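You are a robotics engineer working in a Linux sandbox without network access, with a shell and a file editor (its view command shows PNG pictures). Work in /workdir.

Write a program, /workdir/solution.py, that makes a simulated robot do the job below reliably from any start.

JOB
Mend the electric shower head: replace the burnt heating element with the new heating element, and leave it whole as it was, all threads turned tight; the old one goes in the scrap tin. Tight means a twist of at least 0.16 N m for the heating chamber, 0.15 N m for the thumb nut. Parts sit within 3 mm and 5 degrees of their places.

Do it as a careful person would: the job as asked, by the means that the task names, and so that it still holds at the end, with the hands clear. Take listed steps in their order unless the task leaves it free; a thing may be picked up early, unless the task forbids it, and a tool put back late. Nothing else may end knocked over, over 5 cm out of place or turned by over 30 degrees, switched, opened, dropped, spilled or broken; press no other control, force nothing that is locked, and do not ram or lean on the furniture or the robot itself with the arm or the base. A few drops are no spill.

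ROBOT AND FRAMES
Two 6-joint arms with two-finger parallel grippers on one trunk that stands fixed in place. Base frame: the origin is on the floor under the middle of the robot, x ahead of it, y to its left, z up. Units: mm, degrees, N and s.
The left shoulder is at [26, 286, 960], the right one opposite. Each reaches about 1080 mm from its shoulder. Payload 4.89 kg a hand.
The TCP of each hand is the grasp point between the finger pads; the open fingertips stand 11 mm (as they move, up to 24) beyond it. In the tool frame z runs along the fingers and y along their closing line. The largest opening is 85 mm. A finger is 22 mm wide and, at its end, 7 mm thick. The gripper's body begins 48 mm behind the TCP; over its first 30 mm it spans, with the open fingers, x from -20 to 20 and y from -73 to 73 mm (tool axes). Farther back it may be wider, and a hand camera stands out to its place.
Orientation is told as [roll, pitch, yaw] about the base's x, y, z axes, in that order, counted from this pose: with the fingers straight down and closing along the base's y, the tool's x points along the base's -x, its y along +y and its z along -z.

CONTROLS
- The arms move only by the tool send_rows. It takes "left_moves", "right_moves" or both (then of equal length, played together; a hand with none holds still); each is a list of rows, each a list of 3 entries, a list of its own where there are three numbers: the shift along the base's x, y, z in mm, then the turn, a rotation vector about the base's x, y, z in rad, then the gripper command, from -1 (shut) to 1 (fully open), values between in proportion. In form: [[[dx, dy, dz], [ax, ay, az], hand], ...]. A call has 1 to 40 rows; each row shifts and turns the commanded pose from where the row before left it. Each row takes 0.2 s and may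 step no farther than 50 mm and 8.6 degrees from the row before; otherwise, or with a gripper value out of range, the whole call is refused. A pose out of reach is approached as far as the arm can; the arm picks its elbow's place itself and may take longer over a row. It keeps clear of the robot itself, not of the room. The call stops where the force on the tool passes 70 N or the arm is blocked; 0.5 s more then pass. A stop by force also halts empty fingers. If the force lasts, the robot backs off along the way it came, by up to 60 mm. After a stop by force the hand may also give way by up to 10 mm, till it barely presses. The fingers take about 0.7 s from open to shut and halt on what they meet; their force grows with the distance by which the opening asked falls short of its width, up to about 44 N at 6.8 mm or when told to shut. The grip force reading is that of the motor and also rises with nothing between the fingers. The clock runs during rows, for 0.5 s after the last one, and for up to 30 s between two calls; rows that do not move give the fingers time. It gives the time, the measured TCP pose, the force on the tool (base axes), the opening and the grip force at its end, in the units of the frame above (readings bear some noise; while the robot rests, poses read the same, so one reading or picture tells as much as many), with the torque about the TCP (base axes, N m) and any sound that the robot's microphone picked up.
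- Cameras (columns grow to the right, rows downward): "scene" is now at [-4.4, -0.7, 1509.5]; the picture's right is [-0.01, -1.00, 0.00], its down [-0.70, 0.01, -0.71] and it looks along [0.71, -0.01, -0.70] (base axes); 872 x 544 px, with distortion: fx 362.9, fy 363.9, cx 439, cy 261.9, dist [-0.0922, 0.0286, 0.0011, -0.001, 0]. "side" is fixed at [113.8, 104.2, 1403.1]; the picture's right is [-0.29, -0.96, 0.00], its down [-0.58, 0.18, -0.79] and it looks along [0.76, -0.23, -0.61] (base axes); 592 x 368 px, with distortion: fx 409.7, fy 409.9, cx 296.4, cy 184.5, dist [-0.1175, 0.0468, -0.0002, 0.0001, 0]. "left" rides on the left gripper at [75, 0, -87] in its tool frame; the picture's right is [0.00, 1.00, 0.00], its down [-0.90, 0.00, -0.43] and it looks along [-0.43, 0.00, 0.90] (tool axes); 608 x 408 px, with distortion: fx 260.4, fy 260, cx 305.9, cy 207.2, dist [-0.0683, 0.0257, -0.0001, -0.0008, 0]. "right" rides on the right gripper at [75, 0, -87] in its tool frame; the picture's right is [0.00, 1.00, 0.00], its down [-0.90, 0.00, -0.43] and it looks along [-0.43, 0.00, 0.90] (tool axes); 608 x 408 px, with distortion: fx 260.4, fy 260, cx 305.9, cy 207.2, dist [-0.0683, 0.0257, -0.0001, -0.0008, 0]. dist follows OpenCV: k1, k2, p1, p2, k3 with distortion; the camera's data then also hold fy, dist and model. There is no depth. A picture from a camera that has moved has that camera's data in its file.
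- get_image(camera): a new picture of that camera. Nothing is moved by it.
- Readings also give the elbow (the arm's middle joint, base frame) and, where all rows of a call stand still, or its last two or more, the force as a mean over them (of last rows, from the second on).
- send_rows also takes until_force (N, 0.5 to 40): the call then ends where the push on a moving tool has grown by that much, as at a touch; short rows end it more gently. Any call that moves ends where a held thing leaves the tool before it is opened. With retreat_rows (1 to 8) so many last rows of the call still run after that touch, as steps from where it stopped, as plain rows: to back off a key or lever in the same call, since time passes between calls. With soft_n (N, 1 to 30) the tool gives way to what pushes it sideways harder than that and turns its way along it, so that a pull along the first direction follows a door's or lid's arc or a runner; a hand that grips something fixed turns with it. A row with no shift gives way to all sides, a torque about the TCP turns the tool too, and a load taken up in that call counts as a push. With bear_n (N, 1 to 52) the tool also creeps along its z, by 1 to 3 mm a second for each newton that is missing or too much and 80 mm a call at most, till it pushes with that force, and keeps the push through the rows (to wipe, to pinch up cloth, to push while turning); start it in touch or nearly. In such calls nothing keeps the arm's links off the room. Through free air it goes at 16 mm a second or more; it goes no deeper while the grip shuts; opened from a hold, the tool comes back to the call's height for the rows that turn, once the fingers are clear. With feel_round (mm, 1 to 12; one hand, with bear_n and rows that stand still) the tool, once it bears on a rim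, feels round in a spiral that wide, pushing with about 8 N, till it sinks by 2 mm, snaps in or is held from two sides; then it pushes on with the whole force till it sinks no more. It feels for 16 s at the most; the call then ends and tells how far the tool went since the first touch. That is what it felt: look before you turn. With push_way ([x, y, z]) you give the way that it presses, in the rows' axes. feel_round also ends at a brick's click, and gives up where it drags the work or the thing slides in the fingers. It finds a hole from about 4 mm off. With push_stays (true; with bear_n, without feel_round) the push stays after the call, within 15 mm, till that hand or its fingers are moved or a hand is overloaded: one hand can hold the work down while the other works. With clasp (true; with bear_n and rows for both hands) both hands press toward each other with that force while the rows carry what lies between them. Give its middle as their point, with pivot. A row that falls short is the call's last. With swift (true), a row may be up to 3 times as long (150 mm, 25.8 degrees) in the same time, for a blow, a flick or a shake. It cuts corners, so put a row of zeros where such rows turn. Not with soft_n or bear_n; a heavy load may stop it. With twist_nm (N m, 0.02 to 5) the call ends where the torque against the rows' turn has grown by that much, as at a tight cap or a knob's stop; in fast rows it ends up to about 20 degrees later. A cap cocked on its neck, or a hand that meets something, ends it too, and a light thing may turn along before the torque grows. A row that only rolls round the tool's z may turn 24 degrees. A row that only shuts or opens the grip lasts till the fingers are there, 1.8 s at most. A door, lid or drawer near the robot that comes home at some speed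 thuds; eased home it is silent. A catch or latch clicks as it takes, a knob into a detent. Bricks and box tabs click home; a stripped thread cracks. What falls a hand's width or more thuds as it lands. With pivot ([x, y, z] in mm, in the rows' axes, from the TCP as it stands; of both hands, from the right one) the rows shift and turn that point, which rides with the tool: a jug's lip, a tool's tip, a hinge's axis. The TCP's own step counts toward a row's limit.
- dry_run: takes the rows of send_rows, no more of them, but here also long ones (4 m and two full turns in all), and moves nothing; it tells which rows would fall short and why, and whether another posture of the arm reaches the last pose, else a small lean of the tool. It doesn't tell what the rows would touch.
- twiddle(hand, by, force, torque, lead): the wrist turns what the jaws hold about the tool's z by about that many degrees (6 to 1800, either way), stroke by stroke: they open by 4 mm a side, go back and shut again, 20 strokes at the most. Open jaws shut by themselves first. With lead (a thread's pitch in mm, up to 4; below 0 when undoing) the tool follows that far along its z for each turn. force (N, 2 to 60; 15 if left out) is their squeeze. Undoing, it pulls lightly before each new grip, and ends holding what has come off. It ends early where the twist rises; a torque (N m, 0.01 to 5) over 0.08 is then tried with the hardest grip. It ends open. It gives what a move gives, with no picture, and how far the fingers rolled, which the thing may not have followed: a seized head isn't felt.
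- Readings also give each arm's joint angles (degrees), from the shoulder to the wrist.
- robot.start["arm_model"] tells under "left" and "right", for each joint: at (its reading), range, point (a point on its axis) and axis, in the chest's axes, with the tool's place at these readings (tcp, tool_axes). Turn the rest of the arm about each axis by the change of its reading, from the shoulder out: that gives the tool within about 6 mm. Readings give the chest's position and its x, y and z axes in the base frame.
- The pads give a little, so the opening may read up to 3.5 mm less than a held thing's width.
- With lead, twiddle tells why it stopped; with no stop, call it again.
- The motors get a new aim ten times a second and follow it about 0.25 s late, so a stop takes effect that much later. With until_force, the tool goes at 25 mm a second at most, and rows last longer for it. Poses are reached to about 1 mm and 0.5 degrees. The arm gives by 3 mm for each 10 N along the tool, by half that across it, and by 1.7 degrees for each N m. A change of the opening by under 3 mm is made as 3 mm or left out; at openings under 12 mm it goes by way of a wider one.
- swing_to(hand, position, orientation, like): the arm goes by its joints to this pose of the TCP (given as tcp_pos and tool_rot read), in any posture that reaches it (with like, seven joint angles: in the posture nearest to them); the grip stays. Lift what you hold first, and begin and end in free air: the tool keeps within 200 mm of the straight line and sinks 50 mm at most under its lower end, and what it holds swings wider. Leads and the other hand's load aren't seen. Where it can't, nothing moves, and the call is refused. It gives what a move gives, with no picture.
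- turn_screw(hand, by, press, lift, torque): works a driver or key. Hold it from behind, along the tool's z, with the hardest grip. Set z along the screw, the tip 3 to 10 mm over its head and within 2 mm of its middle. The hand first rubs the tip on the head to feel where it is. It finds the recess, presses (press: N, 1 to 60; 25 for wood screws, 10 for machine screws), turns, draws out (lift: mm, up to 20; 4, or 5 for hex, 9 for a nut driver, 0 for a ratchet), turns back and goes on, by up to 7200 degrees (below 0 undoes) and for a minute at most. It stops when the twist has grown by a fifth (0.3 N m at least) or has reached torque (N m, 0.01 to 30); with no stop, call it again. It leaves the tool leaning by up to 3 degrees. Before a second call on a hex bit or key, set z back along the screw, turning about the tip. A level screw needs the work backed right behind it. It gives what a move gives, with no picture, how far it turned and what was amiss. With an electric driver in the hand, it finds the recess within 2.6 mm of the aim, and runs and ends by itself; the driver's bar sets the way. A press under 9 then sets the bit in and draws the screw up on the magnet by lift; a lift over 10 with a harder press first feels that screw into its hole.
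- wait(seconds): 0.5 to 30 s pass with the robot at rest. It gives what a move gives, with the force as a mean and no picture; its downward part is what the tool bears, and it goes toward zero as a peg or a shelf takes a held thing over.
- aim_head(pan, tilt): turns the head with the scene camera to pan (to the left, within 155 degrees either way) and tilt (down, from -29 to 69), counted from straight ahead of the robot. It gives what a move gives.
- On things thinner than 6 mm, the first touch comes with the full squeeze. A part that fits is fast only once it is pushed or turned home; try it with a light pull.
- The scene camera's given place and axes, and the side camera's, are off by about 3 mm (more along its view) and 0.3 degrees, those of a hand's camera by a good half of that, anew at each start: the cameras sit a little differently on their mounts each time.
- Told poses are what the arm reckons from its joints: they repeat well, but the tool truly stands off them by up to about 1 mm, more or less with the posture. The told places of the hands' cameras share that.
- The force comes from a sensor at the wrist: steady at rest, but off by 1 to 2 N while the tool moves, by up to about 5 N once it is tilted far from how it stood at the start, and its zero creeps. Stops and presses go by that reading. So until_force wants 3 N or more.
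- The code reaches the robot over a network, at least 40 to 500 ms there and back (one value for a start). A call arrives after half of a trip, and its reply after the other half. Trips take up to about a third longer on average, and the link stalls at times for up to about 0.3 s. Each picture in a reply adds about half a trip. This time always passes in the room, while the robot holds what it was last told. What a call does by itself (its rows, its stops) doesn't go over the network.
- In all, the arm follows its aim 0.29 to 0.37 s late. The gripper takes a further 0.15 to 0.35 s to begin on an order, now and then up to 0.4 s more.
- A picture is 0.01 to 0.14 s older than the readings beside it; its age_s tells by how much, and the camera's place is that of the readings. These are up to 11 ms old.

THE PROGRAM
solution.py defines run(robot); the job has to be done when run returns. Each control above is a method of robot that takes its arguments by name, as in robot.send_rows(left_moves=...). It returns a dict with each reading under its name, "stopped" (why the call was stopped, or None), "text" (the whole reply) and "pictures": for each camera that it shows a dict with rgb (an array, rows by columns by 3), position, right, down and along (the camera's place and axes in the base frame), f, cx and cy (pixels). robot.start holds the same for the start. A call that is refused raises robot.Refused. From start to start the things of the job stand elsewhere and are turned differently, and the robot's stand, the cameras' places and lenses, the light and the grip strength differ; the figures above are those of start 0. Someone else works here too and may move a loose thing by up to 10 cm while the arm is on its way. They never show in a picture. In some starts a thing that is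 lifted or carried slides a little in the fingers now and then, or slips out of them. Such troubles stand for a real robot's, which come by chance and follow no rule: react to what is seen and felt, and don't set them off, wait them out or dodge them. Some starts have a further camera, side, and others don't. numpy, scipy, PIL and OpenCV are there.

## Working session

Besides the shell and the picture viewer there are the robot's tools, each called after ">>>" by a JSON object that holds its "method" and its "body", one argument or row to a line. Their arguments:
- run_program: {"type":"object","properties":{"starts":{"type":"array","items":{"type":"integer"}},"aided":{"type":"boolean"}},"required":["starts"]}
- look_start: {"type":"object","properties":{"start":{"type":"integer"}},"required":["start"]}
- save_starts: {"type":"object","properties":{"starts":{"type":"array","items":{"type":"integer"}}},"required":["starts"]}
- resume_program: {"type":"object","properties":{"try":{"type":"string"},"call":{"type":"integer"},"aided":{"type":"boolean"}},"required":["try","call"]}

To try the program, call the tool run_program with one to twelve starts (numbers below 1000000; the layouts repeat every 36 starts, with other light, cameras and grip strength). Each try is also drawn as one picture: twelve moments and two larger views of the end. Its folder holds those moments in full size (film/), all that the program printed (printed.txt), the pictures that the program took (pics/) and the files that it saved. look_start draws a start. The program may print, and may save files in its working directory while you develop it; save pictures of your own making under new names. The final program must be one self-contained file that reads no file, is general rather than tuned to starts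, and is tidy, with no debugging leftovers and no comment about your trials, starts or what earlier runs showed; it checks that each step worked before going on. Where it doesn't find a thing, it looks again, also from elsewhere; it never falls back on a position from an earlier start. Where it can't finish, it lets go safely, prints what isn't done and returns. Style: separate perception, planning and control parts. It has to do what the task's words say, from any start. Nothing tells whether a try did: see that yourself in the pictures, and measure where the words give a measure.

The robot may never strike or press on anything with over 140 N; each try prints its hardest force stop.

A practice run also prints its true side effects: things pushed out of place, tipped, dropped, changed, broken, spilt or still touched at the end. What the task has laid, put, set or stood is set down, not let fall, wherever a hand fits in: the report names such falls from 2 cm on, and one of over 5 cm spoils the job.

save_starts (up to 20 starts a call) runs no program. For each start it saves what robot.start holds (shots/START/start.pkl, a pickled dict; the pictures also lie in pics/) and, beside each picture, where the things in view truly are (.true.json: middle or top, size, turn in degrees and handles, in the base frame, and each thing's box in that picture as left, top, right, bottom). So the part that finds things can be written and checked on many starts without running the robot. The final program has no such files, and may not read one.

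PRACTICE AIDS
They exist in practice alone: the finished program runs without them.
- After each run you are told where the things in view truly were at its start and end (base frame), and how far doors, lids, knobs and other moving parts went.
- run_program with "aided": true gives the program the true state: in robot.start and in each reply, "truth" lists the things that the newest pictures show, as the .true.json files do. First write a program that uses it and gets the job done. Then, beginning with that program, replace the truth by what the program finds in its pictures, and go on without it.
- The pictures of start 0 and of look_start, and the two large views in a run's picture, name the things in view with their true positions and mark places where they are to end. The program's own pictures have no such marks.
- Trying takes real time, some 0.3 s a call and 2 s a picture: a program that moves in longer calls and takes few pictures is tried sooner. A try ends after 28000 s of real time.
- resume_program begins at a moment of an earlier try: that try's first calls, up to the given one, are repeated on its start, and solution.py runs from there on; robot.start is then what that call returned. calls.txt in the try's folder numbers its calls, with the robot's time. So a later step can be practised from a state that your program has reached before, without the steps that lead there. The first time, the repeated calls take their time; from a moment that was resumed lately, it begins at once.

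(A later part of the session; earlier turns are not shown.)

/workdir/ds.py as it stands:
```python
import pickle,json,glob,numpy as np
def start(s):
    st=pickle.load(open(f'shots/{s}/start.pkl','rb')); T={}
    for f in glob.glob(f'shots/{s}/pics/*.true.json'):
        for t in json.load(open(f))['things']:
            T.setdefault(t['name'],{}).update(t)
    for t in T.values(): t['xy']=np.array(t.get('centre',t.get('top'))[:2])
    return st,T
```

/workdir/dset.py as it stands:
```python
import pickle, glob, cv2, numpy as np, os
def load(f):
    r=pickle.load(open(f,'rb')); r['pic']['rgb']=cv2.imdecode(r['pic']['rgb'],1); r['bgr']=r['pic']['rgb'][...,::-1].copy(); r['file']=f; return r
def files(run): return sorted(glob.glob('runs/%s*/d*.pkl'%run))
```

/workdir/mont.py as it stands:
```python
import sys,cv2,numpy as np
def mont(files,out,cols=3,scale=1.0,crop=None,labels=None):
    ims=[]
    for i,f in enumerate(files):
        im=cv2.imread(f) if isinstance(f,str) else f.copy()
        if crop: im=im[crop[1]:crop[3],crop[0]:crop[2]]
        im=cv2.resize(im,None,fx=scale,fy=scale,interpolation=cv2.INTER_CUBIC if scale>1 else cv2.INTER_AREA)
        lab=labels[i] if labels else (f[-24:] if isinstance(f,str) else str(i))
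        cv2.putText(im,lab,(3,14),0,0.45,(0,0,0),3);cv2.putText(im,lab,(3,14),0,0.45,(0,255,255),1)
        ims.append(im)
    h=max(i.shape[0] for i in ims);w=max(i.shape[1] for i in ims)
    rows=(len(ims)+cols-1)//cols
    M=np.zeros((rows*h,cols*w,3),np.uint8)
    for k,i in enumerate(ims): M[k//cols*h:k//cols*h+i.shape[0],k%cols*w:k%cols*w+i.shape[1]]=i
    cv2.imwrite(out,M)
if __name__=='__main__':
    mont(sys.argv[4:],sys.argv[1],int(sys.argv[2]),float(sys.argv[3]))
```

>>> {"method": "run_program", "body": {
  "starts": [2,3,4,5],
  "aided": true
}}

```text
start 2: the program ran to its end; ended at 707 s after 359 calls; force stops 0; side effects: none; picture: runs/014_start2/film.png
truly, at the start (base frame, mm): shower body middle [835.0, -119.0, 765.0], turned -113.0 degrees; spray face middle [828.0, -134.0, 814.0], turned -113.0 degrees; seal ring middle [828.0, -134.0, 842.0], turned -113.0 degrees; new heating element middle [655.0, 90.0, 775.0], turned -64.0 degrees; thumb nut middle [828.0, -134.0, 853.0], turned -113.0 degrees; scrap tin top [1018.0, -255.0, 744.0], turned -67.0 degrees; spares block middle [655.0, 90.0, 750.0], turned -64.0 degrees; woven napkin middle [605.0, 425.0, 768.0], its own corners [[661.0, 440.0, 765.0], [562.0, 417.0, 740.0], [618.0, 342.0, 740.0], [703.0, 456.0, 740.0]], 23% lying open
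truly, at the end (base frame, mm): shower body middle [834.0, -120.0, 765.0], turned -114.0 degrees; spray face middle [828.0, -135.0, 814.0], turned -121.0 degrees; seal ring middle [828.0, -135.0, 842.0], turned -155.0 degrees; new heating element middle [828.0, -135.0, 780.0], turned -113.0 degrees; heating chamber middle [828.0, -135.0, 804.0], turned 6.0 degrees; thumb nut middle [828.0, -135.0, 853.0], turned 175.0 degrees; burnt heating element middle [1008.0, -264.0, 757.0], turned 112.0 degrees; scrap tin top [1018.0, -255.0, 744.0], turned -67.0 degrees; scrap tin middle [1018.0, -255.0, 756.0], turned -67.0 degrees; leaflet middle [1027.0, 96.0, 873.0], turned -53.0 degrees; spares block middle [655.0, 89.0, 750.0], turned -64.0 degrees; woven napkin middle [605.0, 425.0, 768.0], its own corners [[661.0, 440.0, 765.0], [562.0, 417.0, 740.0], [618.0, 342.0, 740.0], [703.0, 456.0, 740.0]], 23% lying open
 0.0, 0.0] w[0, 0, -4] g0  -> p[828.0, -134.6, 877.0] r[0.1, 0.0, -8.7] F[0.0, -0.1, 0.3] Tz0.07 w25.6  
344  683.2 bring(nut)/put_on(nut)/screw_on(nut) R n4 d[0.0, 0.0, 0.0] w[0, 0, -4] g0  -> p[828.0, -134.6, 877.0] r[0.0, 0.0, -12.8] F[-0.4, 0.0, 0.4] Tz0.01 w25.2  
345  684.8 bring(nut)/put_on(nut)/screw_on(nut) R n4 d[0.0, 0.0, 0.0] w[0, 0, -4] g0  -> p[828.0, -134.6, 877.0] r[0.0, 0.0, -16.8] F[-0.1, 0.2, 0.2] Tz0.08 w24.8  
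346  686.4 bring(nut)/put_on(nut)/screw_on(nut) R n4 d[0.0, 0.0, 0.0] w[0, 0, -4] g0  -> p[828.0, -134.6, 877.0] r[0.0, 0.0, -20.6] F[-0.2, 0.2, 0.2] Tz0.10 w24.8  
347  688.0 bring(nut)/put_on(nut)/screw_on(nut) R n4 d[0.0, 0.0, 0.0] w[0, 0, -4] g0  -> p[828.0, -134.6, 877.0] r[0.0, 0.0, -24.5] F[0.3, -0.2, 0.2] Tz0.15 w24.8  
348  689.6 bring(nut)/put_on(nut)/screw_on(nut) R n4 d[0.0, 0.0, 0.0] w[0, 0, -4] g0  -> p[828.0, -134.7, 877.0] r[0.0, 0.0, -28.4] F[-0.1, -0.4, -0.2] Tz0.14 w24.8  
349  691.2 bring(nut)/put_on(nut)/screw_on(nut) R n4 d[0.0, 0.0, 0.0] w[0, 0, -4] g0  -> p[827.9, -134.7, 877.0] r[0.0, 0.0, -32.5] F[0.0, 0.2, 0.1] Tz0.16 w24.8  
350  692.8 bring(nut)/put_on(nut)/screw_on(nut) R n4 d[0.0, 0.0, 0.0] w[0, 0, -4] g0  -> p[827.9, -134.7, 877.0] r[0.0, 0.0, -36.5] F[-0.2, -0.4, 0.3] Tz0.15 w24.8  
351  694.4 bring(nut)/put_on(nut)/screw_on(nut) R n4 d[0.0, 0.0, 0.0] w[0, 0, -4] g0  -> p[827.8, -134.7, 876.8] r[0.0, 0.0, -40.4] F[0.2, -0.3, 0.1] Tz0.18 w24.8  
352  696.0 bring(nut)/put_on(nut)/screw_on(nut) R n4 d[0.0, 0.0, 0.0] w[0, 0, -4] g0  -> p[827.7, -134.8, 876.8] r[-0.1, 0.0, -44.5] F[0.0, -0.6, 0.3] Tz0.25 w25.2  
353  697.6 bring(nut)/put_on(nut)/let_go(nut) R n2 d[0.0, 0.0, 0.0] w[0, 0, 0] g41  -> p[827.7, -134.8, 876.9] r[-0.1, 0.0, -45.0] F[0.1, 0.2, 0.5] Tz0.01 w41.2  
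354  698.8 bring(nut)/put_on(nut)/let_go(nut)/rise R n2 d[0.0, 0.0, 25.0] w[0, 0, 0] g41  -> p[827.7, -134.8, 902.0] r[0.0, 0.0, -45.0] F[0.2, 0.3, -0.2] Tz-0.01 w41.2  
355    PIC d064 right bring(nut)/put_on(nut) | NOW thumb nut [828.0, -135.0, 853.0] tilt 0 yaw 175.0
356  700.7 release_head L n2 d[0.0, 0.0, 0.0] w[0, 0, 0] g40  -> p[864.5, -47.2, 777.3] r[11.8, -47.4, -122.3] F[1.3, -0.9, -0.9] Tz-0.13 w40.4  
357  702.5 release_head L n5 d[9.2, 32.4, 54.8] w[0, 0, 0] g40  -> p[873.7, -14.6, 832.1] r[11.8, -47.4, -122.3] F[1.7, -0.8, -0.4] Tz-0.21 w40.4  
358  706.6 release_head L n16 d[-423.4, 434.6, 248.6] w[59, 31, 103] g40  -> p[449.5, 420.5, 1079.7] r[-0.8, -0.3, -0.4] F[-0.4, -0.3, -0.6] Tz0.01 w40.4  
359    PIC d065 right

start 3: the program crashed; ended at 385 s after 201 calls; force stops 0; side effects: shower element is still touched; picture: runs/014_start3/film.png
truly, at the start (base frame, mm): shower body middle [524.0, -545.0, 765.0], turned -33.0 degrees; spray face middle [538.0, -554.0, 814.0], turned -33.0 degrees; seal ring middle [538.0, -554.0, 842.0], turned -33.0 degrees; new heating element middle [555.0, -237.0, 775.0], turned -107.0 degrees; thumb nut middle [538.0, -554.0, 853.0], turned -33.0 degrees; scrap tin top [590.0, -760.0, 744.0], turned -94.0 degrees; woven napkin middle [778.0, 23.0, 768.0], its own corners [[828.0, -6.0, 765.0], [743.0, 48.0, 740.0], [729.0, -45.0, 740.0], [869.0, -24.0, 740.0]], 23% lying open; spares block middle [555.0, -237.0, 750.0], turned -107.0 degrees
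truly, at the end (base frame, mm): shower body middle [531.0, -565.0, 765.0], turned 0.0 degrees; sieve disc middle [681.0, -580.0, 747.0], turned -80.0 degrees; spray face middle [429.0, -652.0, 764.0], turned -33.0 degrees; seal ring middle [634.0, -508.0, 744.0], turned 42.0 degrees; new heating element middle [537.0, -555.0, 832.0], turned -33.0 degrees; heating chamber middle [526.0, -400.0, 792.0], turned -73.0 degrees; thumb nut middle [586.0, -458.0, 747.0], turned 104.0 degrees; burnt heating element middle [599.0, -737.0, 757.0], turned -108.0 degrees; scrap tin top [590.0, -760.0, 744.0], turned -94.0 degrees; scrap tin middle [590.0, -760.0, 756.0], turned -94.0 degrees; leaflet middle [855.0, -507.0, 873.0], turned -87.0 degrees; spares block middle [555.0, -237.0, 750.0], turned -107.0 degrees
n()
         ~~~~~~~^^
  File "solution.py", line 896, in run
    self.bring(NEW, self.plug_in)
    ~~~~~~~~~~^^^^^^^^^^^^^^^^^^^
  File "solution.py", line 909, in bring
    deliver(part)
    ~~~~~~~^^^^^^
  File "solution.py", line 1160, in plug_in
    self.hold_head()
    ~~~~~~~~~~~~~~^^
  File "solution.py", line 1015, in hold_head
    raise Setback("the shower head was moved")
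<run_path>.Setback: the shower head was moved
time: 382.0
left_tcp_pos: [450.3, 421.2, 1079.6]
left_tool_rot: [0.3, -0.1, 0.3]
left_wrist_force: [-0.3, -0.9, 0.1]
left_ft_torque: [0.14, -0.07, 0.0]
left_gripper_width: 40.1
left_finger_force: 0.1
left_joint angles: [-20.1, -16.8, 0.0, 113.5, 96.8, 90.2, -19.8]
left_elbow: [-53.0, 371.1, 1367.1]
right_tcp_pos: [537.6, -555.6, 868.5]
right_tool_rot: [0.2, 0.1, -33.0]
right_wrist_force: [-0.1, 0.8, -0.9]
right_ft_torque: [-0.12, -0.03, 0.01]
right_gripper_width: 24.7
right_finger_force: 38.9
right_joint angles: [-31.6, 12.1, 0.0, 120.4, 132.4, 89.8, 1.4]
right_elbow: [139.1, -461.0, 1376.2]
left joints allow a turn about the tool's z of: [150.0, -190.0]
chest position: [-0.0, -0.0, 960.0]
chest axes: [[1.0, 0.0, 0.0], [0.0, 1.0, 0.0], [0.0, 0.0, 1.0]]
head pan, tilt: [-42.5, 45.5]
Traceback (most recent call last):
  File "solution.py", line 1310, in run
    try: job.run()
         ~~~~~~~^^
  File "solution.py", line 896, in run
    self.bring(NEW, self.plug_in)
    ~~~~~~~~~~^^^^^^^^^^^^^^^^^^^
  File "solution.py", line 909, in bring
    deliver(part)
    ~~~~~~~^^^^^^
  File "solution.py", line 1160, in plug_in
    self.hold_head()
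    ~~~~~~~~~~~~~~^^
  File "solution.py", line 1015, in hold_head
    raise Setback("the shower head was moved")
<run_path>.Setback: the shower head was moved

During handling of the above exception, another exception occurred:

Traceback (most recent call last):
  File "solution.py", line 1316, in run
    v=job.rig.look(c)
  File "solution.py", line 863, in look
    return self.view(camera, self.call("get_image", camera=camera)["pictures"][camera])
           ~~~~~~~~~^^^^^^^^^^^^^^^^^^^^^^^^^^^^^^^^^^^^^^^^^^^^^^^^^^^^^^^^^^^^^^^^^^^
  File "solution.py", line 1263, in _saved
    L=job.layout; where=_where()
      ^^^^^^^^^^
AttributeError: 'NoneType' object has no attribute 'layout'

start 4: the program crashed; ended at 424 s after 212 calls; force stops 0; side effects: shower body is still touched; shower element is still touched; picture: runs/014_start4/film.png
truly, at the start (base frame, mm): shower body middle [799.0, -221.0, 765.0], turned -8.0 degrees; spray face middle [815.0, -224.0, 814.0], turned -8.0 degrees; seal ring middle [815.0, -224.0, 842.0], turned -8.0 degrees; new heating element middle [635.0, 5.0, 775.0], turned -59.0 degrees; thumb nut middle [815.0, -224.0, 853.0], turned -8.0 degrees; scrap tin top [1047.0, -321.0, 744.0], turned -44.0 degrees; spares block middle [635.0, 5.0, 750.0], turned -59.0 degrees; woven napkin middle [605.0, 354.0, 768.0], its own corners [[661.0, 369.0, 765.0], [562.0, 347.0, 740.0], [618.0, 271.0, 740.0], [703.0, 385.0, 740.0]], 23% lying open
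truly, at the end (base frame, mm): shower body middle [799.0, -226.0, 765.0], turned -10.0 degrees; sieve disc middle [780.0, -344.0, 747.0], turned -8.0 degrees; spray face middle [876.0, -428.0, 764.0], turned -8.0 degrees; seal ring middle [864.0, -320.0, 744.0], turned -8.0 degrees; new heating element middle [815.0, -221.0, 786.0], turned -11.0 degrees; heating chamber middle [731.0, -104.0, 792.0], turned -47.0 degrees; thumb nut middle [815.0, -115.0, 747.0], turned 84.0 degrees; burnt heating element middle [1019.0, -309.0, 757.0], turned -39.0 degrees; scrap tin top [1047.0, -321.0, 744.0], turned -44.0 degrees; spares block middle [635.0, 6.0, 750.0], turned -59.0 degrees; scrap tin middle [1047.0, -321.0, 756.0], turned -44.0 degrees; leaflet middle [1017.0, 43.0, 873.0], turned -41.0 degrees
line 1163, in plug_in
    self.lower_into_place(part, yaw, SOCKET_TOP, part.seat + 1.5)
    ~~~~~~~~~~~~~~~~~~~~~^^^^^^^^^^^^^^^^^^^^^^^^^^^^^^^^^^^^^^^^
  File "solution.py", line 1153, in lower_into_place
    raise Setback(f"the {part.name} does not go on")
<run_path>.Setback: the new heating element does not go on
time: 421.0
left_tcp_pos: [721.9, -213.4, 777.2]
left_tool_rot: [0.2, -48.5, -9.1]
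left_wrist_force: [0.0, 1.2, -0.2]
left_ft_torque: [0.04, -0.07, 0.12]
left_gripper_width: 20.7
left_finger_force: 32.9
left_joint angles: [41.5, 67.4, 0.0, 63.1, 174.1, 113.8, 22.8]
left_elbow: [349.0, 154.7, 1122.9]
right_tcp_pos: [815.2, -216.6, 818.0]
right_tool_rot: [-0.3, 0.5, 85.6]
right_wrist_force: [-0.6, -1.6, 0.4]
right_ft_torque: [0.0, -0.09, 0.09]
right_gripper_width: 24.8
right_finger_force: 32.6
right_joint angles: [5.4, 49.1, 0.0, 68.1, 117.4, 90.5, -80.2]
right_elbow: [378.8, -383.0, 1238.0]
right joints allow a turn about the tool's z of: [250.0, -90.0]
chest position: [0.1, -0.0, 959.9]
chest axes: [[1.0, 0.0, 0.0], [0.0, 1.0, 0.0], [0.0, 0.0, 1.0]]
head pan, tilt: [-14.2, 42.6]
Traceback (most recent call last):
  File "solution.py", line 1310, in run
    try: job.run()
         ~~~~~~~^^
  File "solution.py", line 896, in run
    self.bring(NEW, self.plug_in)
    ~~~~~~~~~~^^^^^^^^^^^^^^^^^^^
  File "solution.py", line 909, in bring
    deliver(part)
    ~~~~~~~^^^^^^
  File "solution.py", line 1163, in plug_in
    self.lower_into_place(part, yaw, SOCKET_TOP, part.seat + 1.5)
    ~~~~~~~~~~~~~~~~~~~~~^^^^^^^^^^^^^^^^^^^^^^^^^^^^^^^^^^^^^^^^
  File "solution.py", line 1153, in lower_into_place
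    raise Setback(f"the {part.name} does not go on")
<run_path>.Setback: the new heating element does not go on

During handling of the above exception, another exception occurred:

Traceback (most recent call last):
  File "solution.py", line 1316, in run
    v=job.rig.look(c)
  File "solution.py", line 863, in look
    return self.view(camera, self.call("get_image", camera=camera)["pictures"][camera])
           ~~~~~~~~~^^^^^^^^^^^^^^^^^^^^^^^^^^^^^^^^^^^^^^^^^^^^^^^^^^^^^^^^^^^^^^^^^^^
  File "solution.py", line 1263, in _saved
    L=job.layout; where=_where()
      ^^^^^^^^^^
AttributeError: 'NoneType' object has no attribute 'layout'

start 5: the program ran to its end; ended at 673 s after 353 calls; force stops 0; side effects: none; picture: runs/014_start5/film.png
truly, at the start (base frame, mm): shower body middle [767.0, -66.0, 765.0], turned -83.0 degrees; spray face middle [769.0, -82.0, 814.0], turned -83.0 degrees; new heating element middle [648.0, 136.0, 775.0], turned -56.0 degrees; thumb nut middle [769.0, -82.0, 853.0], turned -83.0 degrees; scrap tin top [1016.0, -200.0, 744.0], turned -20.0 degrees; spares block middle [648.0, 136.0, 750.0], turned -56.0 degrees; woven napkin middle [605.0, 496.0, 768.0], its own corners [[661.0, 510.0, 765.0], [562.0, 488.0, 740.0], [618.0, 413.0, 740.0], [703.0, 526.0, 740.0]], 23% lying open
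truly, at the end (base frame, mm): shower body middle [768.0, -66.0, 765.0], turned -83.0 degrees; spray face middle [770.0, -82.0, 814.0], turned -85.0 degrees; seal ring middle [770.0, -83.0, 842.0], turned -94.0 degrees; new heating element middle [770.0, -82.0, 780.0], turned -83.0 degrees; heating chamber middle [770.0, -82.0, 804.0], turned 97.0 degrees; thumb nut middle [770.0, -82.0, 853.0], turned 45.0 degrees; burnt heating element middle [1001.0, -220.0, 756.0], turned -100.0 degrees; scrap tin top [1016.0, -200.0, 744.0], turned -20.0 degrees; spares block middle [648.0, 136.0, 750.0], turned -56.0 degrees; scrap tin middle [1016.0, -200.0, 756.0], turned -20.0 degrees; woven napkin middle [605.0, 496.0, 768.0], its own corners [[661.0, 510.0, 765.0], [562.0, 488.0, 740.0], [618.0, 413.0, 740.0], [703.0, 526.0, 740.0]], 23% lying open; leaflet middle [1021.0, 181.0, 873.0], turned -58.0 degrees
0.10 w24.7  STOP stopped in row 14 (right hand): the torque grew by the amount asked; the commanded pose is now the measured one
338  651.6 bring(nut)/put_on(nut)/screw_on(nut) R n4 d[0.0, 0.0, 0.0] w[0, 0, -4] g0  -> p[770.2, -81.6, 876.3] r[-0.2, -0.1, -2.3] F[0.2, 0.1, -0.2] Tz0.07 w24.7  
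339  653.2 bring(nut)/put_on(nut)/screw_on(nut) R n4 d[0.0, 0.0, 0.0] w[0, 0, -4] g0  -> p[770.3, -81.7, 876.3] r[-0.2, -0.1, -6.4] F[0.1, -0.3, -0.8] Tz0.06 w24.7  
340  654.7 bring(nut)/put_on(nut)/screw_on(nut) R n4 d[0.0, 0.0, 0.0] w[0, 0, -4] g0  -> p[770.3, -81.7, 876.3] r[-0.2, -0.1, -10.2] F[-0.1, -0.5, 0.3] Tz0.09 w24.7  
341  656.2 bring(nut)/put_on(nut)/screw_on(nut) R n4 d[0.0, 0.0, 0.0] w[0, 0, -4] g0  -> p[770.2, -81.7, 876.3] r[-0.2, -0.1, -14.1] F[0.4, -0.2, 0.2] Tz0.13 w24.7  
342  657.8 bring(nut)/put_on(nut)/screw_on(nut) R n4 d[0.0, 0.0, 0.0] w[0, 0, -4] g0  -> p[770.2, -81.8, 876.3] r[-0.2, -0.1, -18.0] F[0.5, -0.1, -0.4] Tz0.15 w24.7  
343  659.3 bring(nut)/put_on(nut)/screw_on(nut) R n4 d[0.0, 0.0, 0.0] w[0, 0, -4] g0  -> p[770.2, -81.8, 876.3] r[-0.2, -0.1, -22.0] F[0.1, -0.8, 0.2] Tz0.19 w24.7  
344  660.8 bring(nut)/put_on(nut)/screw_on(nut) R n4 d[0.0, 0.0, 0.0] w[0, 0, -4] g0  -> p[770.2, -81.9, 876.3] r[-0.2, -0.1, -25.9] F[0.2, -0.6, -0.3] Tz0.22 w24.7  
345  662.4 bring(nut)/put_on(nut)/screw_on(nut) R n4 d[0.0, 0.0, 0.0] w[0, 0, -4] g0  -> p[770.0, -82.2, 876.4] r[-0.3, -0.1, -29.9] F[0.3, -0.3, -0.2] Tz0.30 w25.2  
346  663.9 bring(nut)/put_on(nut)/let_go(nut) R n2 d[0.0, 0.0, 0.0] w[0, 0, 0] g41  -> p[770.0, -82.3, 876.4] r[-0.3, -0.1, -30.5] F[0.6, 0.1, 0.2] Tz0.00 w40.8  
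347  665.0 bring(nut)/put_on(nut)/let_go(nut)/rise R n2 d[0.0, 0.0, 25.7] w[0, 0, 0] g41  -> p[770.3, -82.1, 902.5] r[-0.2, -0.1, -30.5] F[0.1, -0.4, -0.5] Tz-0.01 w41.3  
348    PIC d064 right bring(nut)/put_on(nut) | NOW thumb nut [770.0, -82.0, 853.0] tilt 0 yaw 45.0
349  666.9 release_head L n2 d[0.0, 0.0, 0.0] w[0, 0, 0] g40  -> p[758.5, 10.3, 777.0] r[-0.1, -47.8, -82.7] F[-1.4, 0.9, -1.0] Tz0.13 w40.1  
350  668.6 release_head L n5 d[-4.1, 33.2, 55.1] w[0, 0, 0] g40  -> p[754.0, 43.4, 831.7] r[-0.1, -47.8, -82.7] F[-1.2, 0.9, -2.2] Tz0.09 w40.1  
351  672.0 release_head L n13 d[-304.5, 375.7, 248.2] w[44, 38, 74] g40  -> p[450.4, 418.6, 1080.6] r[0.1, 0.1, 0.3] F[0.6, -0.4, -0.6] Tz0.00 w40.1  
352  672.9 release_head L n1 d[-0.4, 1.4, -0.6] w[0, 0, 0] g40  -> p[450.0, 420.1, 1080.2] r[0.2, 0.3, 0.2] F[0.7, -1.1, -0.2] Tz-0.01 w40.1  
353    PIC d065 right
```

```bash
cd /workdir; grep -n "NOW\|HELD\|STUCK" runs/014_start3/printed.txt | cut -c1-260; echo; grep -A14 "fetch_spare/rise" runs/014_start3/printed.txt | cut -c1-250
```

```text
6:  4    PIC d004 scene survey | NOW scrap tin [590.0, -760.0, 756.0] tilt 0 yaw -94.0
70: 68    PIC d013 right bring(nut)/take_off(nut) | HELD thumb nut local [-0.7, 0.2, 3.8] tilt 0 yaw -2
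72: 70    PIC d014 right bring(nut)/lay_aside(nut) | HELD thumb nut local [-0.7, 0.0, 3.1] tilt 0 yaw -2
77: 75    PIC d015 right bring(nut)/lay_aside(nut) | NOW thumb nut [586.0, -458.0, 747.0] tilt 0 yaw 104.0
84: 82    PIC d017 right bring(ring)/take_off(ring) | HELD seal ring local [0.6, 0.5, -0.4] tilt 0 yaw -138
88: 86    PIC d018 right bring(ring)/lay_aside(ring) | HELD seal ring local [0.6, -0.1, 0.1] tilt 0 yaw -138
93: 91    PIC d019 right bring(ring)/lay_aside(ring) | NOW seal ring [634.0, -508.0, 744.0] tilt 0 yaw 42.0
101: 99    PIC d021 right bring(face)/take_off(face) | HELD spray face local [-0.8, 0.2, -0.1] tilt 0 yaw 147
103:101    PIC d022 right bring(face)/lay_aside(face) | HELD spray face local [-1.3, 0.3, -0.5] tilt 0 yaw 147
108:106    PIC d023 right bring(face)/lay_aside(face) | NOW spray face [429.0, -652.0, 764.0] tilt 0 yaw -33.0
116:114    PIC d025 right bring(disc)/take_off(disc) | HELD sieve disc local [-0.6, 0.3, -0.2] tilt 0 yaw 147
120:118    PIC d026 right bring(disc)/lay_aside(disc) | HELD sieve disc local [-0.6, -0.5, -1.4] tilt 0 yaw 145
125:123    PIC d027 right bring(disc)/lay_aside(disc) | NOW sieve disc [681.0, -580.0, 747.0] tilt 0 yaw -80.0
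157:155    PIC d029 right bring(chamber)/take_off(chamber) | HELD heating chamber local [0.5, -0.3, -1.0] tilt 0 yaw 108
160:158    PIC d030 right bring(chamber)/lay_aside(chamber) | HELD heating chamber local [-0.1, 0.1, -1.5] tilt 1 yaw 108
165:163    PIC d031 right bring(chamber)/lay_aside(chamber) | NOW heating chamber [526.0, -400.0, 792.0] tilt 0 yaw -73.0
173:171    PIC d033 right bring(burnt)/take_off(burnt) | HELD burnt heating element local [-1.0, 0.2, 0.3] tilt 0 yaw 148
176:174    PIC d034 right bring(burnt)/scrap(burnt) | HELD burnt heating element local [-0.2, 0.3, 0.3] tilt 35 yaw 143
181:179    PIC d035 right bring(burnt)/scrap(burnt) | NOW burnt heating element [599.0, -737.0, 757.0] tilt 90 yaw -108.0
198:192    PIC d037 right bring(new)/fetch_spare | HELD new heating element local [-0.3, 0.0, 0.4] tilt 0 yaw 0
200:194    PIC d038 right bring(new)/plug_in(new)/over_head(new) | HELD new heating element local [0.5, -0.6, 0.8] tilt 0 yaw 0
204:197    PIC d039 right bring(new)/plug_in(new)/hold_head | NOW shower body [531.0, -565.0, 765.0] tilt 0 yaw 0.0 | HELD new heating element local [0.8, -0.1, 0.8] tilt 0 yaw 0

191  368.1 bring(new)/fetch_spare/rise R n3 d[0.0, 0.0, 40.0] w[0, 0, 0] g0  -> p[554.9, -236.6, 865.2] r[0.3, -0.1, -107.0] F[0.4, -0.1, -1.0] Tz-0.01 w24.7  
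192    PIC d037 right bring(new)/fetch_spare | HELD new heating element local [-0.3, 0.0, 0.4] tilt 0 yaw 0
193  372.4 bring(new)/plug_in(new)/over_head(new) R n16 d[-17.3, -318.9, 3.0] w[0, 0, 74] g0  -> p[537.7, -555.9, 868.6] r[0.2, 0.0, -33.0] F[0.0, 0.7, -0.3] Tz0.01 w24.7  
194    PIC d038 right bring(new)/plug_in(new)/over_head(new) | HELD new heating element local [0.5, -0.6, 0.8] tilt 0 yaw 0
195  374.4 bring(new)/plug_in(new)/hold_head L n21 d[-16.2, -902.0, -248.6] w[-22, -45, -26] g40  -> p[446.7, -558.4, 783.7] r[-12.6, -50.4, -26.0] F[-2.0, 0.3, 2.4] Tz0.12 w40.1  
      ODD {'left hand out of reach, approached as far as the arm can': 'row 2 (row 2: joint 3 at its end (1 is at the shoulder); short by 22.0 mm and 1.0 degrees)'}
196  375.9 bring(new)/plug_in(new)/hold_head L n3 d[-12.9, 76.4, 47.7] w[2, 3, 2] g40  -> p[434.1, -481.6, 831.0] r[-12.1, -47.7, -23.8] F[-2.2, -1.1, 2.1] Tz0.19 w40.1  
197    PIC d039 right bring(new)/plug_in(new)/hold_head | NOW shower body [531.0, -565.0, 765.0] tilt 0 yaw 0.0 | HELD new heating element local [0.8, -0.1, 0.8] tilt 0 yaw 0
198  381.1 bring(new)/plug_in(new)/hold_head/release_head L n21 d[16.2, 902.0, 248.6] w[22, 45, 26] g40  -> p[450.6, 420.8, 1078.9] r[-0.3, -0.6, 0.1] F[-0.2, -1.4, 0.7] Tz0.00 w40.1  
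199  382.0 bring(new)/plug_in(new)/hold_head/release_head L n1 d[-0.6, -0.8, 1.1] w[0, 1, 0] g40  -> p[450.3, 421.2, 1079.6] r[0.3, -0.1, 0.3] F[-0.3, -0.9, 0.1] Tz0.00 w40.1  
Traceback (most recent call last):
  File "solution.py", line 1310, in run
    try: job.run()
         ~~~~~~~^^
  File "solution.py", line 896, in run
```

```bash
cd /workdir; sed -n '/fetch_spare\/rise/,$p' runs/014_start4/printed.txt | grep -v "^left\|^right\|^chest\|^head\|^time" | cut -c1-330 | head -60; for s in 2 5; do echo; grep  "STUCK\|HELD" runs/014_start$s/printed.txt | cut -c1-200; done
```

```text
188  342.9 bring(new)/fetch_spare/rise R n3 d[0.0, 0.0, 40.0] w[0, 0, 0] g0  -> p[635.3, 6.1, 864.8] r[0.0, 0.0, 31.2] F[-0.2, -0.1, -1.0] Tz-0.01 w24.8  
189    PIC d037 right bring(new)/fetch_spare | HELD new heating element local [0.3, 0.1, 0.0] tilt 0 yaw -90
190  347.1 bring(new)/plug_in(new)/over_head(new) R n16 d[179.9, -229.1, 3.0] w[0, 0, 51] g0  -> p[815.5, -223.6, 867.4] r[0.3, 0.0, 82.2] F[-0.2, -0.7, -0.2] Tz0.00 w24.4  
191    PIC d038 right bring(new)/plug_in(new)/over_head(new) | HELD new heating element local [0.5, 0.3, -0.4] tilt 0 yaw -103 | NOW scrap tin [1047.0, -321.0, 756.0] tilt 0 yaw -44.0
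192  352.9 bring(new)/plug_in(new)/hold_head L n16 d[239.0, -626.5, -248.2] w[-4, -48, -7] g40  -> p[687.5, -207.9, 832.2] r[-0.3, -47.8, -7.8] F[-0.6, 0.1, -0.2] Tz-0.01 w40.0  
193  353.9 bring(new)/plug_in(new)/hold_head L n1 d[1.5, 1.4, -0.4] w[0, 0, 0] g40  -> p[690.1, -206.8, 831.9] r[0.4, -47.9, -8.4] F[-0.5, -0.2, -0.4] Tz0.03 w40.0  
194    PIC d039 right bring(new)/plug_in(new)/hold_head | HELD new heating element local [0.7, 0.3, 0.0] tilt 0 yaw -103
195  357.4 bring(new)/plug_in(new)/hold_head L n13 d[33.1, -4.7, -55.1] w[0, 0, 0] g40 {'until_force': 12.0} -> p[722.1, -211.7, 777.3] r[0.3, -48.4, -8.3] F[-1.0, -0.1, 0.2] Tz0.03 w40.0  
196  359.1 bring(new)/plug_in(new)/hold_head L n2 d[0.0, 0.0, 0.0] w[0, 0, 0] g0  -> p[722.0, -211.8, 777.2] r[0.3, -48.4, -8.4] F[-1.0, -0.3, -0.1] Tz0.04 w20.7  
197    PIC d040 right bring(new)/plug_in(new)/over_head(new) | HELD new heating element local [0.5, 0.2, 0.0] tilt 0 yaw -103
198  360.8 bring(new)/plug_in(new)/lower_into_place(new) R n4 d[-0.1, -0.1, -38.0] w[0, 0, 0] g0  -> p[815.7, -223.5, 829.9] r[0.3, 0.0, 82.2] F[-0.2, -0.4, 0.0] Tz0.02 w24.4  
199  362.2 bring(new)/plug_in(new)/lower_into_place(new) R n8 d[0.0, 0.0, -18.5] w[0, 0, 0] g0 {'until_force': 4.0} -> p[815.8, -223.6, 824.7] r[0.2, 0.1, 82.2] F[-0.5, -0.7, 0.4] Tz0.00 w24.4  STOP stopped in row 4 (right hand): the force on the tool changed by as much as was asked; the commanded pose now lies on the row's line
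STUCK new heating element 22.43193170615791 14.5
200    PIC d041 right bring(new)/plug_in(new)/lower_into_place(new) | HELD new heating element local [0.4, 0.6, -0.1] tilt 0 yaw -103
201  379.7 bring(new)/plug_in(new)/lower_into_place(new) R n5 d[0.0, 0.0, 0.0] w[0, 0, 0] g0 {'bear_n': 8.0, 'feel_round': 4.0} -> p[818.2, -223.8, 822.4] r[0.3, -0.3, 85.0] F[-3.9, 2.9, 7.5] Tz0.00 w24.8  
      ODD {'the right tool went since the first touch': [2.2, -0.1, -2.1]}
the right tool went since the first touch: [2.2, -0.1, -2.1]
202  381.1 bring(new)/plug_in(new)/lower_into_place(new) R n3 d[0.0, 0.0, 4.0] w[0, 0, 0] g0  -> p[817.8, -224.6, 823.3] r[0.5, -0.3, 85.1] F[-2.2, 1.9, 1.3] Tz0.01 w24.8  
203  382.2 bring(new)/plug_in(new)/lower_into_place(new) R n6 d[-0.3, 0.4, -14.6] w[0, 0, -3] g0 {'until_force': 4.0} -> p[818.3, -225.4, 823.4] r[0.5, -0.4, 84.5] F[-1.8, 1.8, 0.6] Tz0.01 w24.4  STOP stopped in row 3 (right hand): the force on the tool changed by as much as was asked; the commanded pose now lies on the row's li
STUCK new heating element 21.13534588305015 14.5
204    PIC d042 right bring(new)/plug_in(new)/lower_into_place(new) | NOW shower body [800.0, -225.0, 765.0] tilt 0 yaw -9.0 | HELD new heating element local [1.9, -0.2, -1.4] tilt 5 yaw -100
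205  399.6 bring(new)/plug_in(new)/lower_into_place(new) R n5 d[0.0, 0.0, 0.0] w[0, 0, 0] g0 {'bear_n': 8.0, 'feel_round': 4.0} -> p[814.6, -220.8, 819.9] r[-1.0, 0.1, 86.2] F[0.9, 4.6, 5.5] Tz0.04 w24.8  
      ODD {'the right tool went since the first touch': [-3.3, 4.1, -3.7]}
the right tool went since the first touch: [-3.3, 4.1, -3.7]
206  401.0 bring(new)/plug_in(new)/lower_into_place(new) R n3 d[0.0, 0.0, 4.0] w[0, 0, 0] g0  -> p[814.2, -221.3, 820.0] r[-0.7, 0.0, 86.3] F[1.3, 3.0, 0.3] Tz0.04 w24.8  
207  402.2 bring(new)/plug_in(new)/lower_into_place(new) R n5 d[1.1, -0.2, -12.1] w[0, 1, -4] g0 {'until_force': 4.0} -> p[813.8, -221.9, 820.1] r[-0.8, 0.2, 85.0] F[1.1, 0.9, 0.3] Tz0.12 w24.8  STOP stopped in row 3 (right hand): the force on the tool changed by as much as was asked; the commanded pose now lies on the row's lin
STUCK new heating element 17.83790651723632 14.5
208    PIC d043 right bring(new)/plug_in(new)/lower_into_place(new) | NOW shower body [798.0, -227.0, 765.0] tilt 0 yaw -10.0 | HELD new heating element local [3.0, -0.0, -2.7] tilt 12 yaw -98
209  419.7 bring(new)/plug_in(new)/lower_into_place(new) R n5 d[0.0, 0.0, 0.0] w[0, 0, 0] g0 {'bear_n': 8.0, 'feel_round': 4.0} -> p[815.5, -216.1, 817.9] r[-0.4, 0.6, 85.6] F[-1.2, -1.3, 8.0] Tz0.10 w24.8  
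      ODD {'the right tool went since the first touch': [1.2, 6.0, -2.2]}
the right tool went since the first touch: [1.2, 6.0, -2.2]
210  421.0 bring(new)/plug_in(new)/lower_into_place(new) R n3 d[0.0, 0.0, 4.0] w[0, 0, 0] g0  -> p[815.2, -216.6, 818.0] r[-0.3, 0.5, 85.6] F[-0.6, -1.6, 0.4] Tz0.09 w24.8  
Traceback (most recent call last):
  File "solution.py", line 1310, in run
    try: job.run()
         ~~~~~~~^^
  File "solution.py", line 896, in run
    self.bring(NEW, self.plug_in)
    ~~~~~~~~~~^^^^^^^^^^^^^^^^^^^
  File "solution.py", line 909, in bring
    deliver(part)
    ~~~~~~~^^^^^^
  File "solution.py", line 1163, in plug_in
    self.lower_into_place(part, yaw, SOCKET_TOP, part.seat + 1.5)
    ~~~~~~~~~~~~~~~~~~~~~^^^^^^^^^^^^^^^^^^^^^^^^^^^^^^^^^^^^^^^^
  File "solution.py", line 1153, in lower_into_place
    raise Setback(f"the {part.name} does not go on")
<run_path>.Setback: the new heating element does not go on
Traceback (most recent call last):
  File "solution.py", line 1310, in run
    try: job.run()
         ~~~~~~~^^
  File "solution.py", line 896, in run
    self.bring(NEW, self.plug_in)
    ~~~~~~~~~~^^^^^^^^^^^^^^^^^^^
  File "solution.py", line 909, in bring
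    deliver(part)
    ~~~~~~~^^^^^^
  File "solution.py", line 1163, in plug_in
    self.lower_into_place(part, yaw, SOCKET_TOP, part.seat + 1.5)

 70    PIC d013 right bring(nut)/take_off(nut) | HELD thumb nut local [-0.1, 0.4, 4.2] tilt 0 yaw -146
 72    PIC d014 right bring(nut)/lay_aside(nut) | HELD thumb nut local [-0.1, 0.0, 4.5] tilt 0 yaw -146
 84    PIC d017 right bring(ring)/take_off(ring) | HELD seal ring local [-0.1, 0.2, 0.2] tilt 0 yaw 70
 86    PIC d018 right bring(ring)/lay_aside(ring) | HELD seal ring local [0.7, 0.0, 0.8] tilt 0 yaw 70
 99    PIC d021 right bring(face)/take_off(face) | HELD spray face local [0.5, -0.1, -0.7] tilt 0 yaw 100
101    PIC d022 right bring(face)/lay_aside(face) | HELD spray face local [0.7, 0.4, -1.3] tilt 0 yaw 100
114    PIC d025 right bring(disc)/take_off(disc) | HELD sieve disc local [0.6, -0.2, 0.2] tilt 0 yaw 100
116    PIC d026 right bring(disc)/lay_aside(disc) | HELD sieve disc local [0.9, -0.4, 0.3] tilt 0 yaw 100
154    PIC d029 right bring(chamber)/take_off(chamber) | HELD heating chamber local [-0.4, -0.2, -0.7] tilt 0 yaw -14
156    PIC d030 right bring(chamber)/lay_aside(chamber) | HELD heating chamber local [-0.4, 0.7, -5.8] tilt 1 yaw -14
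169    PIC d033 right bring(burnt)/take_off(burnt) | HELD burnt heating element local [-0.4, 0.4, 0.3] tilt 0 yaw 70
172    PIC d034 right bring(burnt)/scrap(burnt) | HELD burnt heating element local [-0.1, 0.0, -0.0] tilt 40 yaw 74
190    PIC d037 right bring(new)/fetch_spare | HELD new heating element local [0.9, -0.4, -0.9] tilt 0 yaw -90
193    PIC d038 right bring(new)/plug_in(new)/over_head(new) | HELD new heating element local [0.7, -0.8, 0.0] tilt 1 yaw -90 | NOW scrap tin [1018.0, -255.0, 756.0] tilt 0 yaw -67.0
195    PIC d039 right bring(new)/plug_in(new)/hold_head | HELD new heating element local [0.7, -0.5, -0.4] tilt 1 yaw -90
199    PIC d040 right bring(new)/plug_in(new)/over_head(new) | HELD new heating element local [0.7, -0.5, -0.3] tilt 1 yaw -90
STUCK new heating element 21.63155234546582 14.5
202    PIC d041 right bring(new)/plug_in(new)/lower_into_place(new) | HELD new heating element local [1.0, -0.4, -0.9] tilt 1 yaw -90
229    PIC d044 right bring(chamber)/pick_up(chamber) | HELD heating chamber local [-0.4, -0.8, -0.8] tilt 1 yaw -173
231    PIC d045 right bring(chamber)/put_on(chamber)/over_head(chamber) | HELD heating chamber local [-0.4, -0.5, 2.5] tilt 1 yaw -169
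233    PIC d046 right bring(chamber)/put_on(chamber) | HELD heating chamber local [-0.7, -0.1, 2.0] tilt 1 yaw -169
260    PIC d049 right bring(disc)/pick_up(disc) | HELD sieve disc local [0.5, -0.6, -0.1] tilt 0 yaw 108
263    PIC d050 right bring(disc)/put_on(disc)/over_head(disc) | HELD sieve disc local [0.0, -0.3, -2.6] tilt 0 yaw 108
275    PIC d053 right bring(face)/pick_up(face) | HELD spray face local [0.8, -0.2, -0.6] tilt 0 yaw -147
277    PIC d054 right bring(face)/put_on(face)/over_head(face) | HELD spray face local [0.2, -0.3, 0.0] tilt 0 yaw -147
289    PIC d057 right bring(ring)/pick_up(ring) | HELD seal ring local [-0.6, 0.1, -0.1] tilt 0 yaw -178
291    PIC d058 right bring(ring)/put_on(ring)/over_head(ring) | HELD seal ring local [-0.5, -0.1, -0.3] tilt 0 yaw -178
303    PIC d061 right bring(nut)/pick_up(nut) | HELD thumb nut local [-0.4, -0.0, 0.2] tilt 0 yaw 27
305    PIC d062 right bring(nut)/put_on(nut)/over_head(nut) | HELD thumb nut local [-1.0, -0.1, -0.2] tilt 0 yaw 27
307    PIC d063 right bring(nut)/put_on(nut) | HELD thumb nut local [-1.0, 0.1, -0.6] tilt 0 yaw 27

 70    PIC d013 right bring(nut)/take_off(nut) | HELD thumb nut local [1.1, 0.0, 3.8] tilt 0 yaw -106
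 72    PIC d014 right bring(nut)/lay_aside(nut) | HELD thumb nut local [-0.2, -0.4, 3.8] tilt 0 yaw -107
 84    PIC d017 right bring(ring)/take_off(ring) | HELD seal ring local [-0.3, 0.1, -0.2] tilt 0 yaw -100
 86    PIC d018 right bring(ring)/lay_aside(ring) | HELD seal ring local [-0.5, -0.2, -0.2] tilt 0 yaw -100
 99    PIC d021 right bring(face)/take_off(face) | HELD spray face local [0.6, -0.0, -0.9] tilt 0 yaw -85
101    PIC d022 right bring(face)/lay_aside(face) | HELD spray face local [0.3, -0.2, -0.2] tilt 0 yaw -85
114    PIC d025 right bring(disc)/take_off(disc) | HELD sieve disc local [0.4, -0.0, -0.0] tilt 0 yaw -85
116    PIC d026 right bring(disc)/lay_aside(disc) | HELD sieve disc local [-0.0, 0.5, 0.2] tilt 0 yaw -85
153    PIC d029 right bring(chamber)/take_off(chamber) | HELD heating chamber local [-0.2, 0.2, -2.0] tilt 0 yaw 11
155    PIC d030 right bring(chamber)/lay_aside(chamber) | HELD heating chamber local [-0.5, 0.0, -1.2] tilt 0 yaw 11
168    PIC d033 right bring(burnt)/take_off(burnt) | HELD burnt heating element local [0.4, -0.3, -0.4] tilt 0 yaw 95
171    PIC d034 right bring(burnt)/scrap(burnt) | HELD burnt heating element local [-0.4, 0.2, 0.1] tilt 30 yaw 94
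188    PIC d037 right bring(new)/fetch_spare | HELD new heating element local [-0.6, 0.9, -0.2] tilt 1 yaw 0
190    PIC d038 right bring(new)/plug_in(new)/over_head(new) | HELD new heating element local [-0.2, 0.9, -0.8] tilt 1 yaw 0 | NOW scrap tin [1016.0, -200.0, 756.0] tilt 0 yaw -20.0
192    PIC d039 right bring(new)/plug_in(new)/hold_head | HELD new heating element local [-0.5, 0.9, -0.7] tilt 1 yaw 0
195    PIC d040 right bring(new)/plug_in(new)/over_head(new) | HELD new heating element local [-0.7, 0.9, -0.7] tilt 1 yaw 0
STUCK new heating element 21.73221622530457 14.5
198    PIC d041 right bring(new)/plug_in(new)/lower_into_place(new) | HELD new heating element local [-0.7, -0.1, -0.8] tilt 1 yaw 0
224    PIC d044 right bring(chamber)/pick_up(chamber) | HELD heating chamber local [0.1, -0.1, -0.4] tilt 0 yaw -84
226    PIC d045 right bring(chamber)/put_on(chamber)/over_head(chamber) | HELD heating chamber local [0.8, 0.5, -0.5] tilt 0 yaw -84
228    PIC d046 right bring(chamber)/put_on(chamber) | HELD heating chamber local [1.4, 0.2, -0.8] tilt 0 yaw -84
256    PIC d049 right bring(disc)/pick_up(disc) | HELD sieve disc local [-0.2, -0.2, -0.0] tilt 0 yaw 137
258    PIC d050 right bring(disc)/put_on(disc)/over_head(disc) | HELD sieve disc local [0.3, -0.4, -0.0] tilt 0 yaw 137
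270    PIC d053 right bring(face)/pick_up(face) | HELD spray face local [0.2, -0.1, 0.1] tilt 0 yaw 152
272    PIC d054 right bring(face)/put_on(face)/over_head(face) | HELD spray face local [-0.2, -0.4, 0.1] tilt 0 yaw 152
284    PIC d057 right bring(ring)/pick_up(ring) | HELD seal ring local [0.1, -0.3, 0.0] tilt 1 yaw 144
286    PIC d058 right bring(ring)/put_on(ring)/over_head(ring) | HELD seal ring local [0.4, 0.1, -0.1] tilt 2 yaw 144
299    PIC d061 right bring(nut)/pick_up(nut) | HELD thumb nut local [-0.6, -0.0, 0.1] tilt 0 yaw -110
301    PIC d062 right bring(nut)/put_on(nut)/over_head(nut) | HELD thumb nut local [-0.6, -0.5, -0.1] tilt 0 yaw -110
303    PIC d063 right bring(nut)/put_on(nut) | HELD thumb nut local [0.7, -0.3, -0.5] tilt 0 yaw -110
```

```bash
cd /workdir; python3 - <<'EOF'
from dset import *
from mont import mont
R=[load('runs/014_start4/d%03d.pkl'%i) for i in (36,37,38,40,41,43)]+[load('runs/014_start2/d%03d.pkl'%i) for i in (37,40)]
ims=[cv2.resize(r['bgr'][130:310,236:376],None,fx=3.3,fy=3.3,interpolation=cv2.INTER_CUBIC) for r in R]
mont(ims,'v/m1.png',4,1,None,[r['file'][5:-4] for r in R])
EOF
grep "first touch" runs/014_start[25]/printed.txt; grep -B1 -A12 "feel_round" runs/014_start5/printed.txt | cut -c1-260 | grep -v "^left\|^right"; sed -n 195p runs/014_start3/calls.txt | cut -c1-600; python3 -c "
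import ds
s,_=ds.start(3); print(s['arm_model']['left']['range'])"
```

```text
runs/014_start2/printed.txt:      ODD {'the right tool went since the first touch': [-0.7, -0.2, -0.3]}
runs/014_start2/printed.txt:the right tool went since the first touch: [-0.7, -0.2, -0.3]
runs/014_start5/printed.txt:      ODD {'the right tool went since the first touch': [0.7, 0.0, -7.3]}
runs/014_start5/printed.txt:the right tool went since the first touch: [0.7, 0.0, -7.3]
198    PIC d041 right bring(new)/plug_in(new)/lower_into_place(new) | HELD new heating element local [-0.7, -0.1, -0.8] tilt 1 yaw 0
199  369.0 bring(new)/plug_in(new)/lower_into_place(new) R n5 d[0.0, 0.0, 0.0] w[0, 0, 0] g0 {'bear_n': 8.0, 'feel_round': 4.0} -> p[770.1, -81.5, 816.3] r[-0.3, 0.3, -83.4] F[0.2, 0.5, 0.9] Tz0.01 w24.7  STOP stopped in row 5 (right hand): it sank and bears a
      ODD {'the right tool went since the first touch': [0.7, 0.0, -7.3]}
time: 369.0
195 374.4 s send_rows
[[-170.0, 170.0], [-95.0, 112.0], [0.0, 0.0], [2.0, 164.0], [-66.0, 273.0], [-170.0, 170.0], [-175.0, 175.0]]
```

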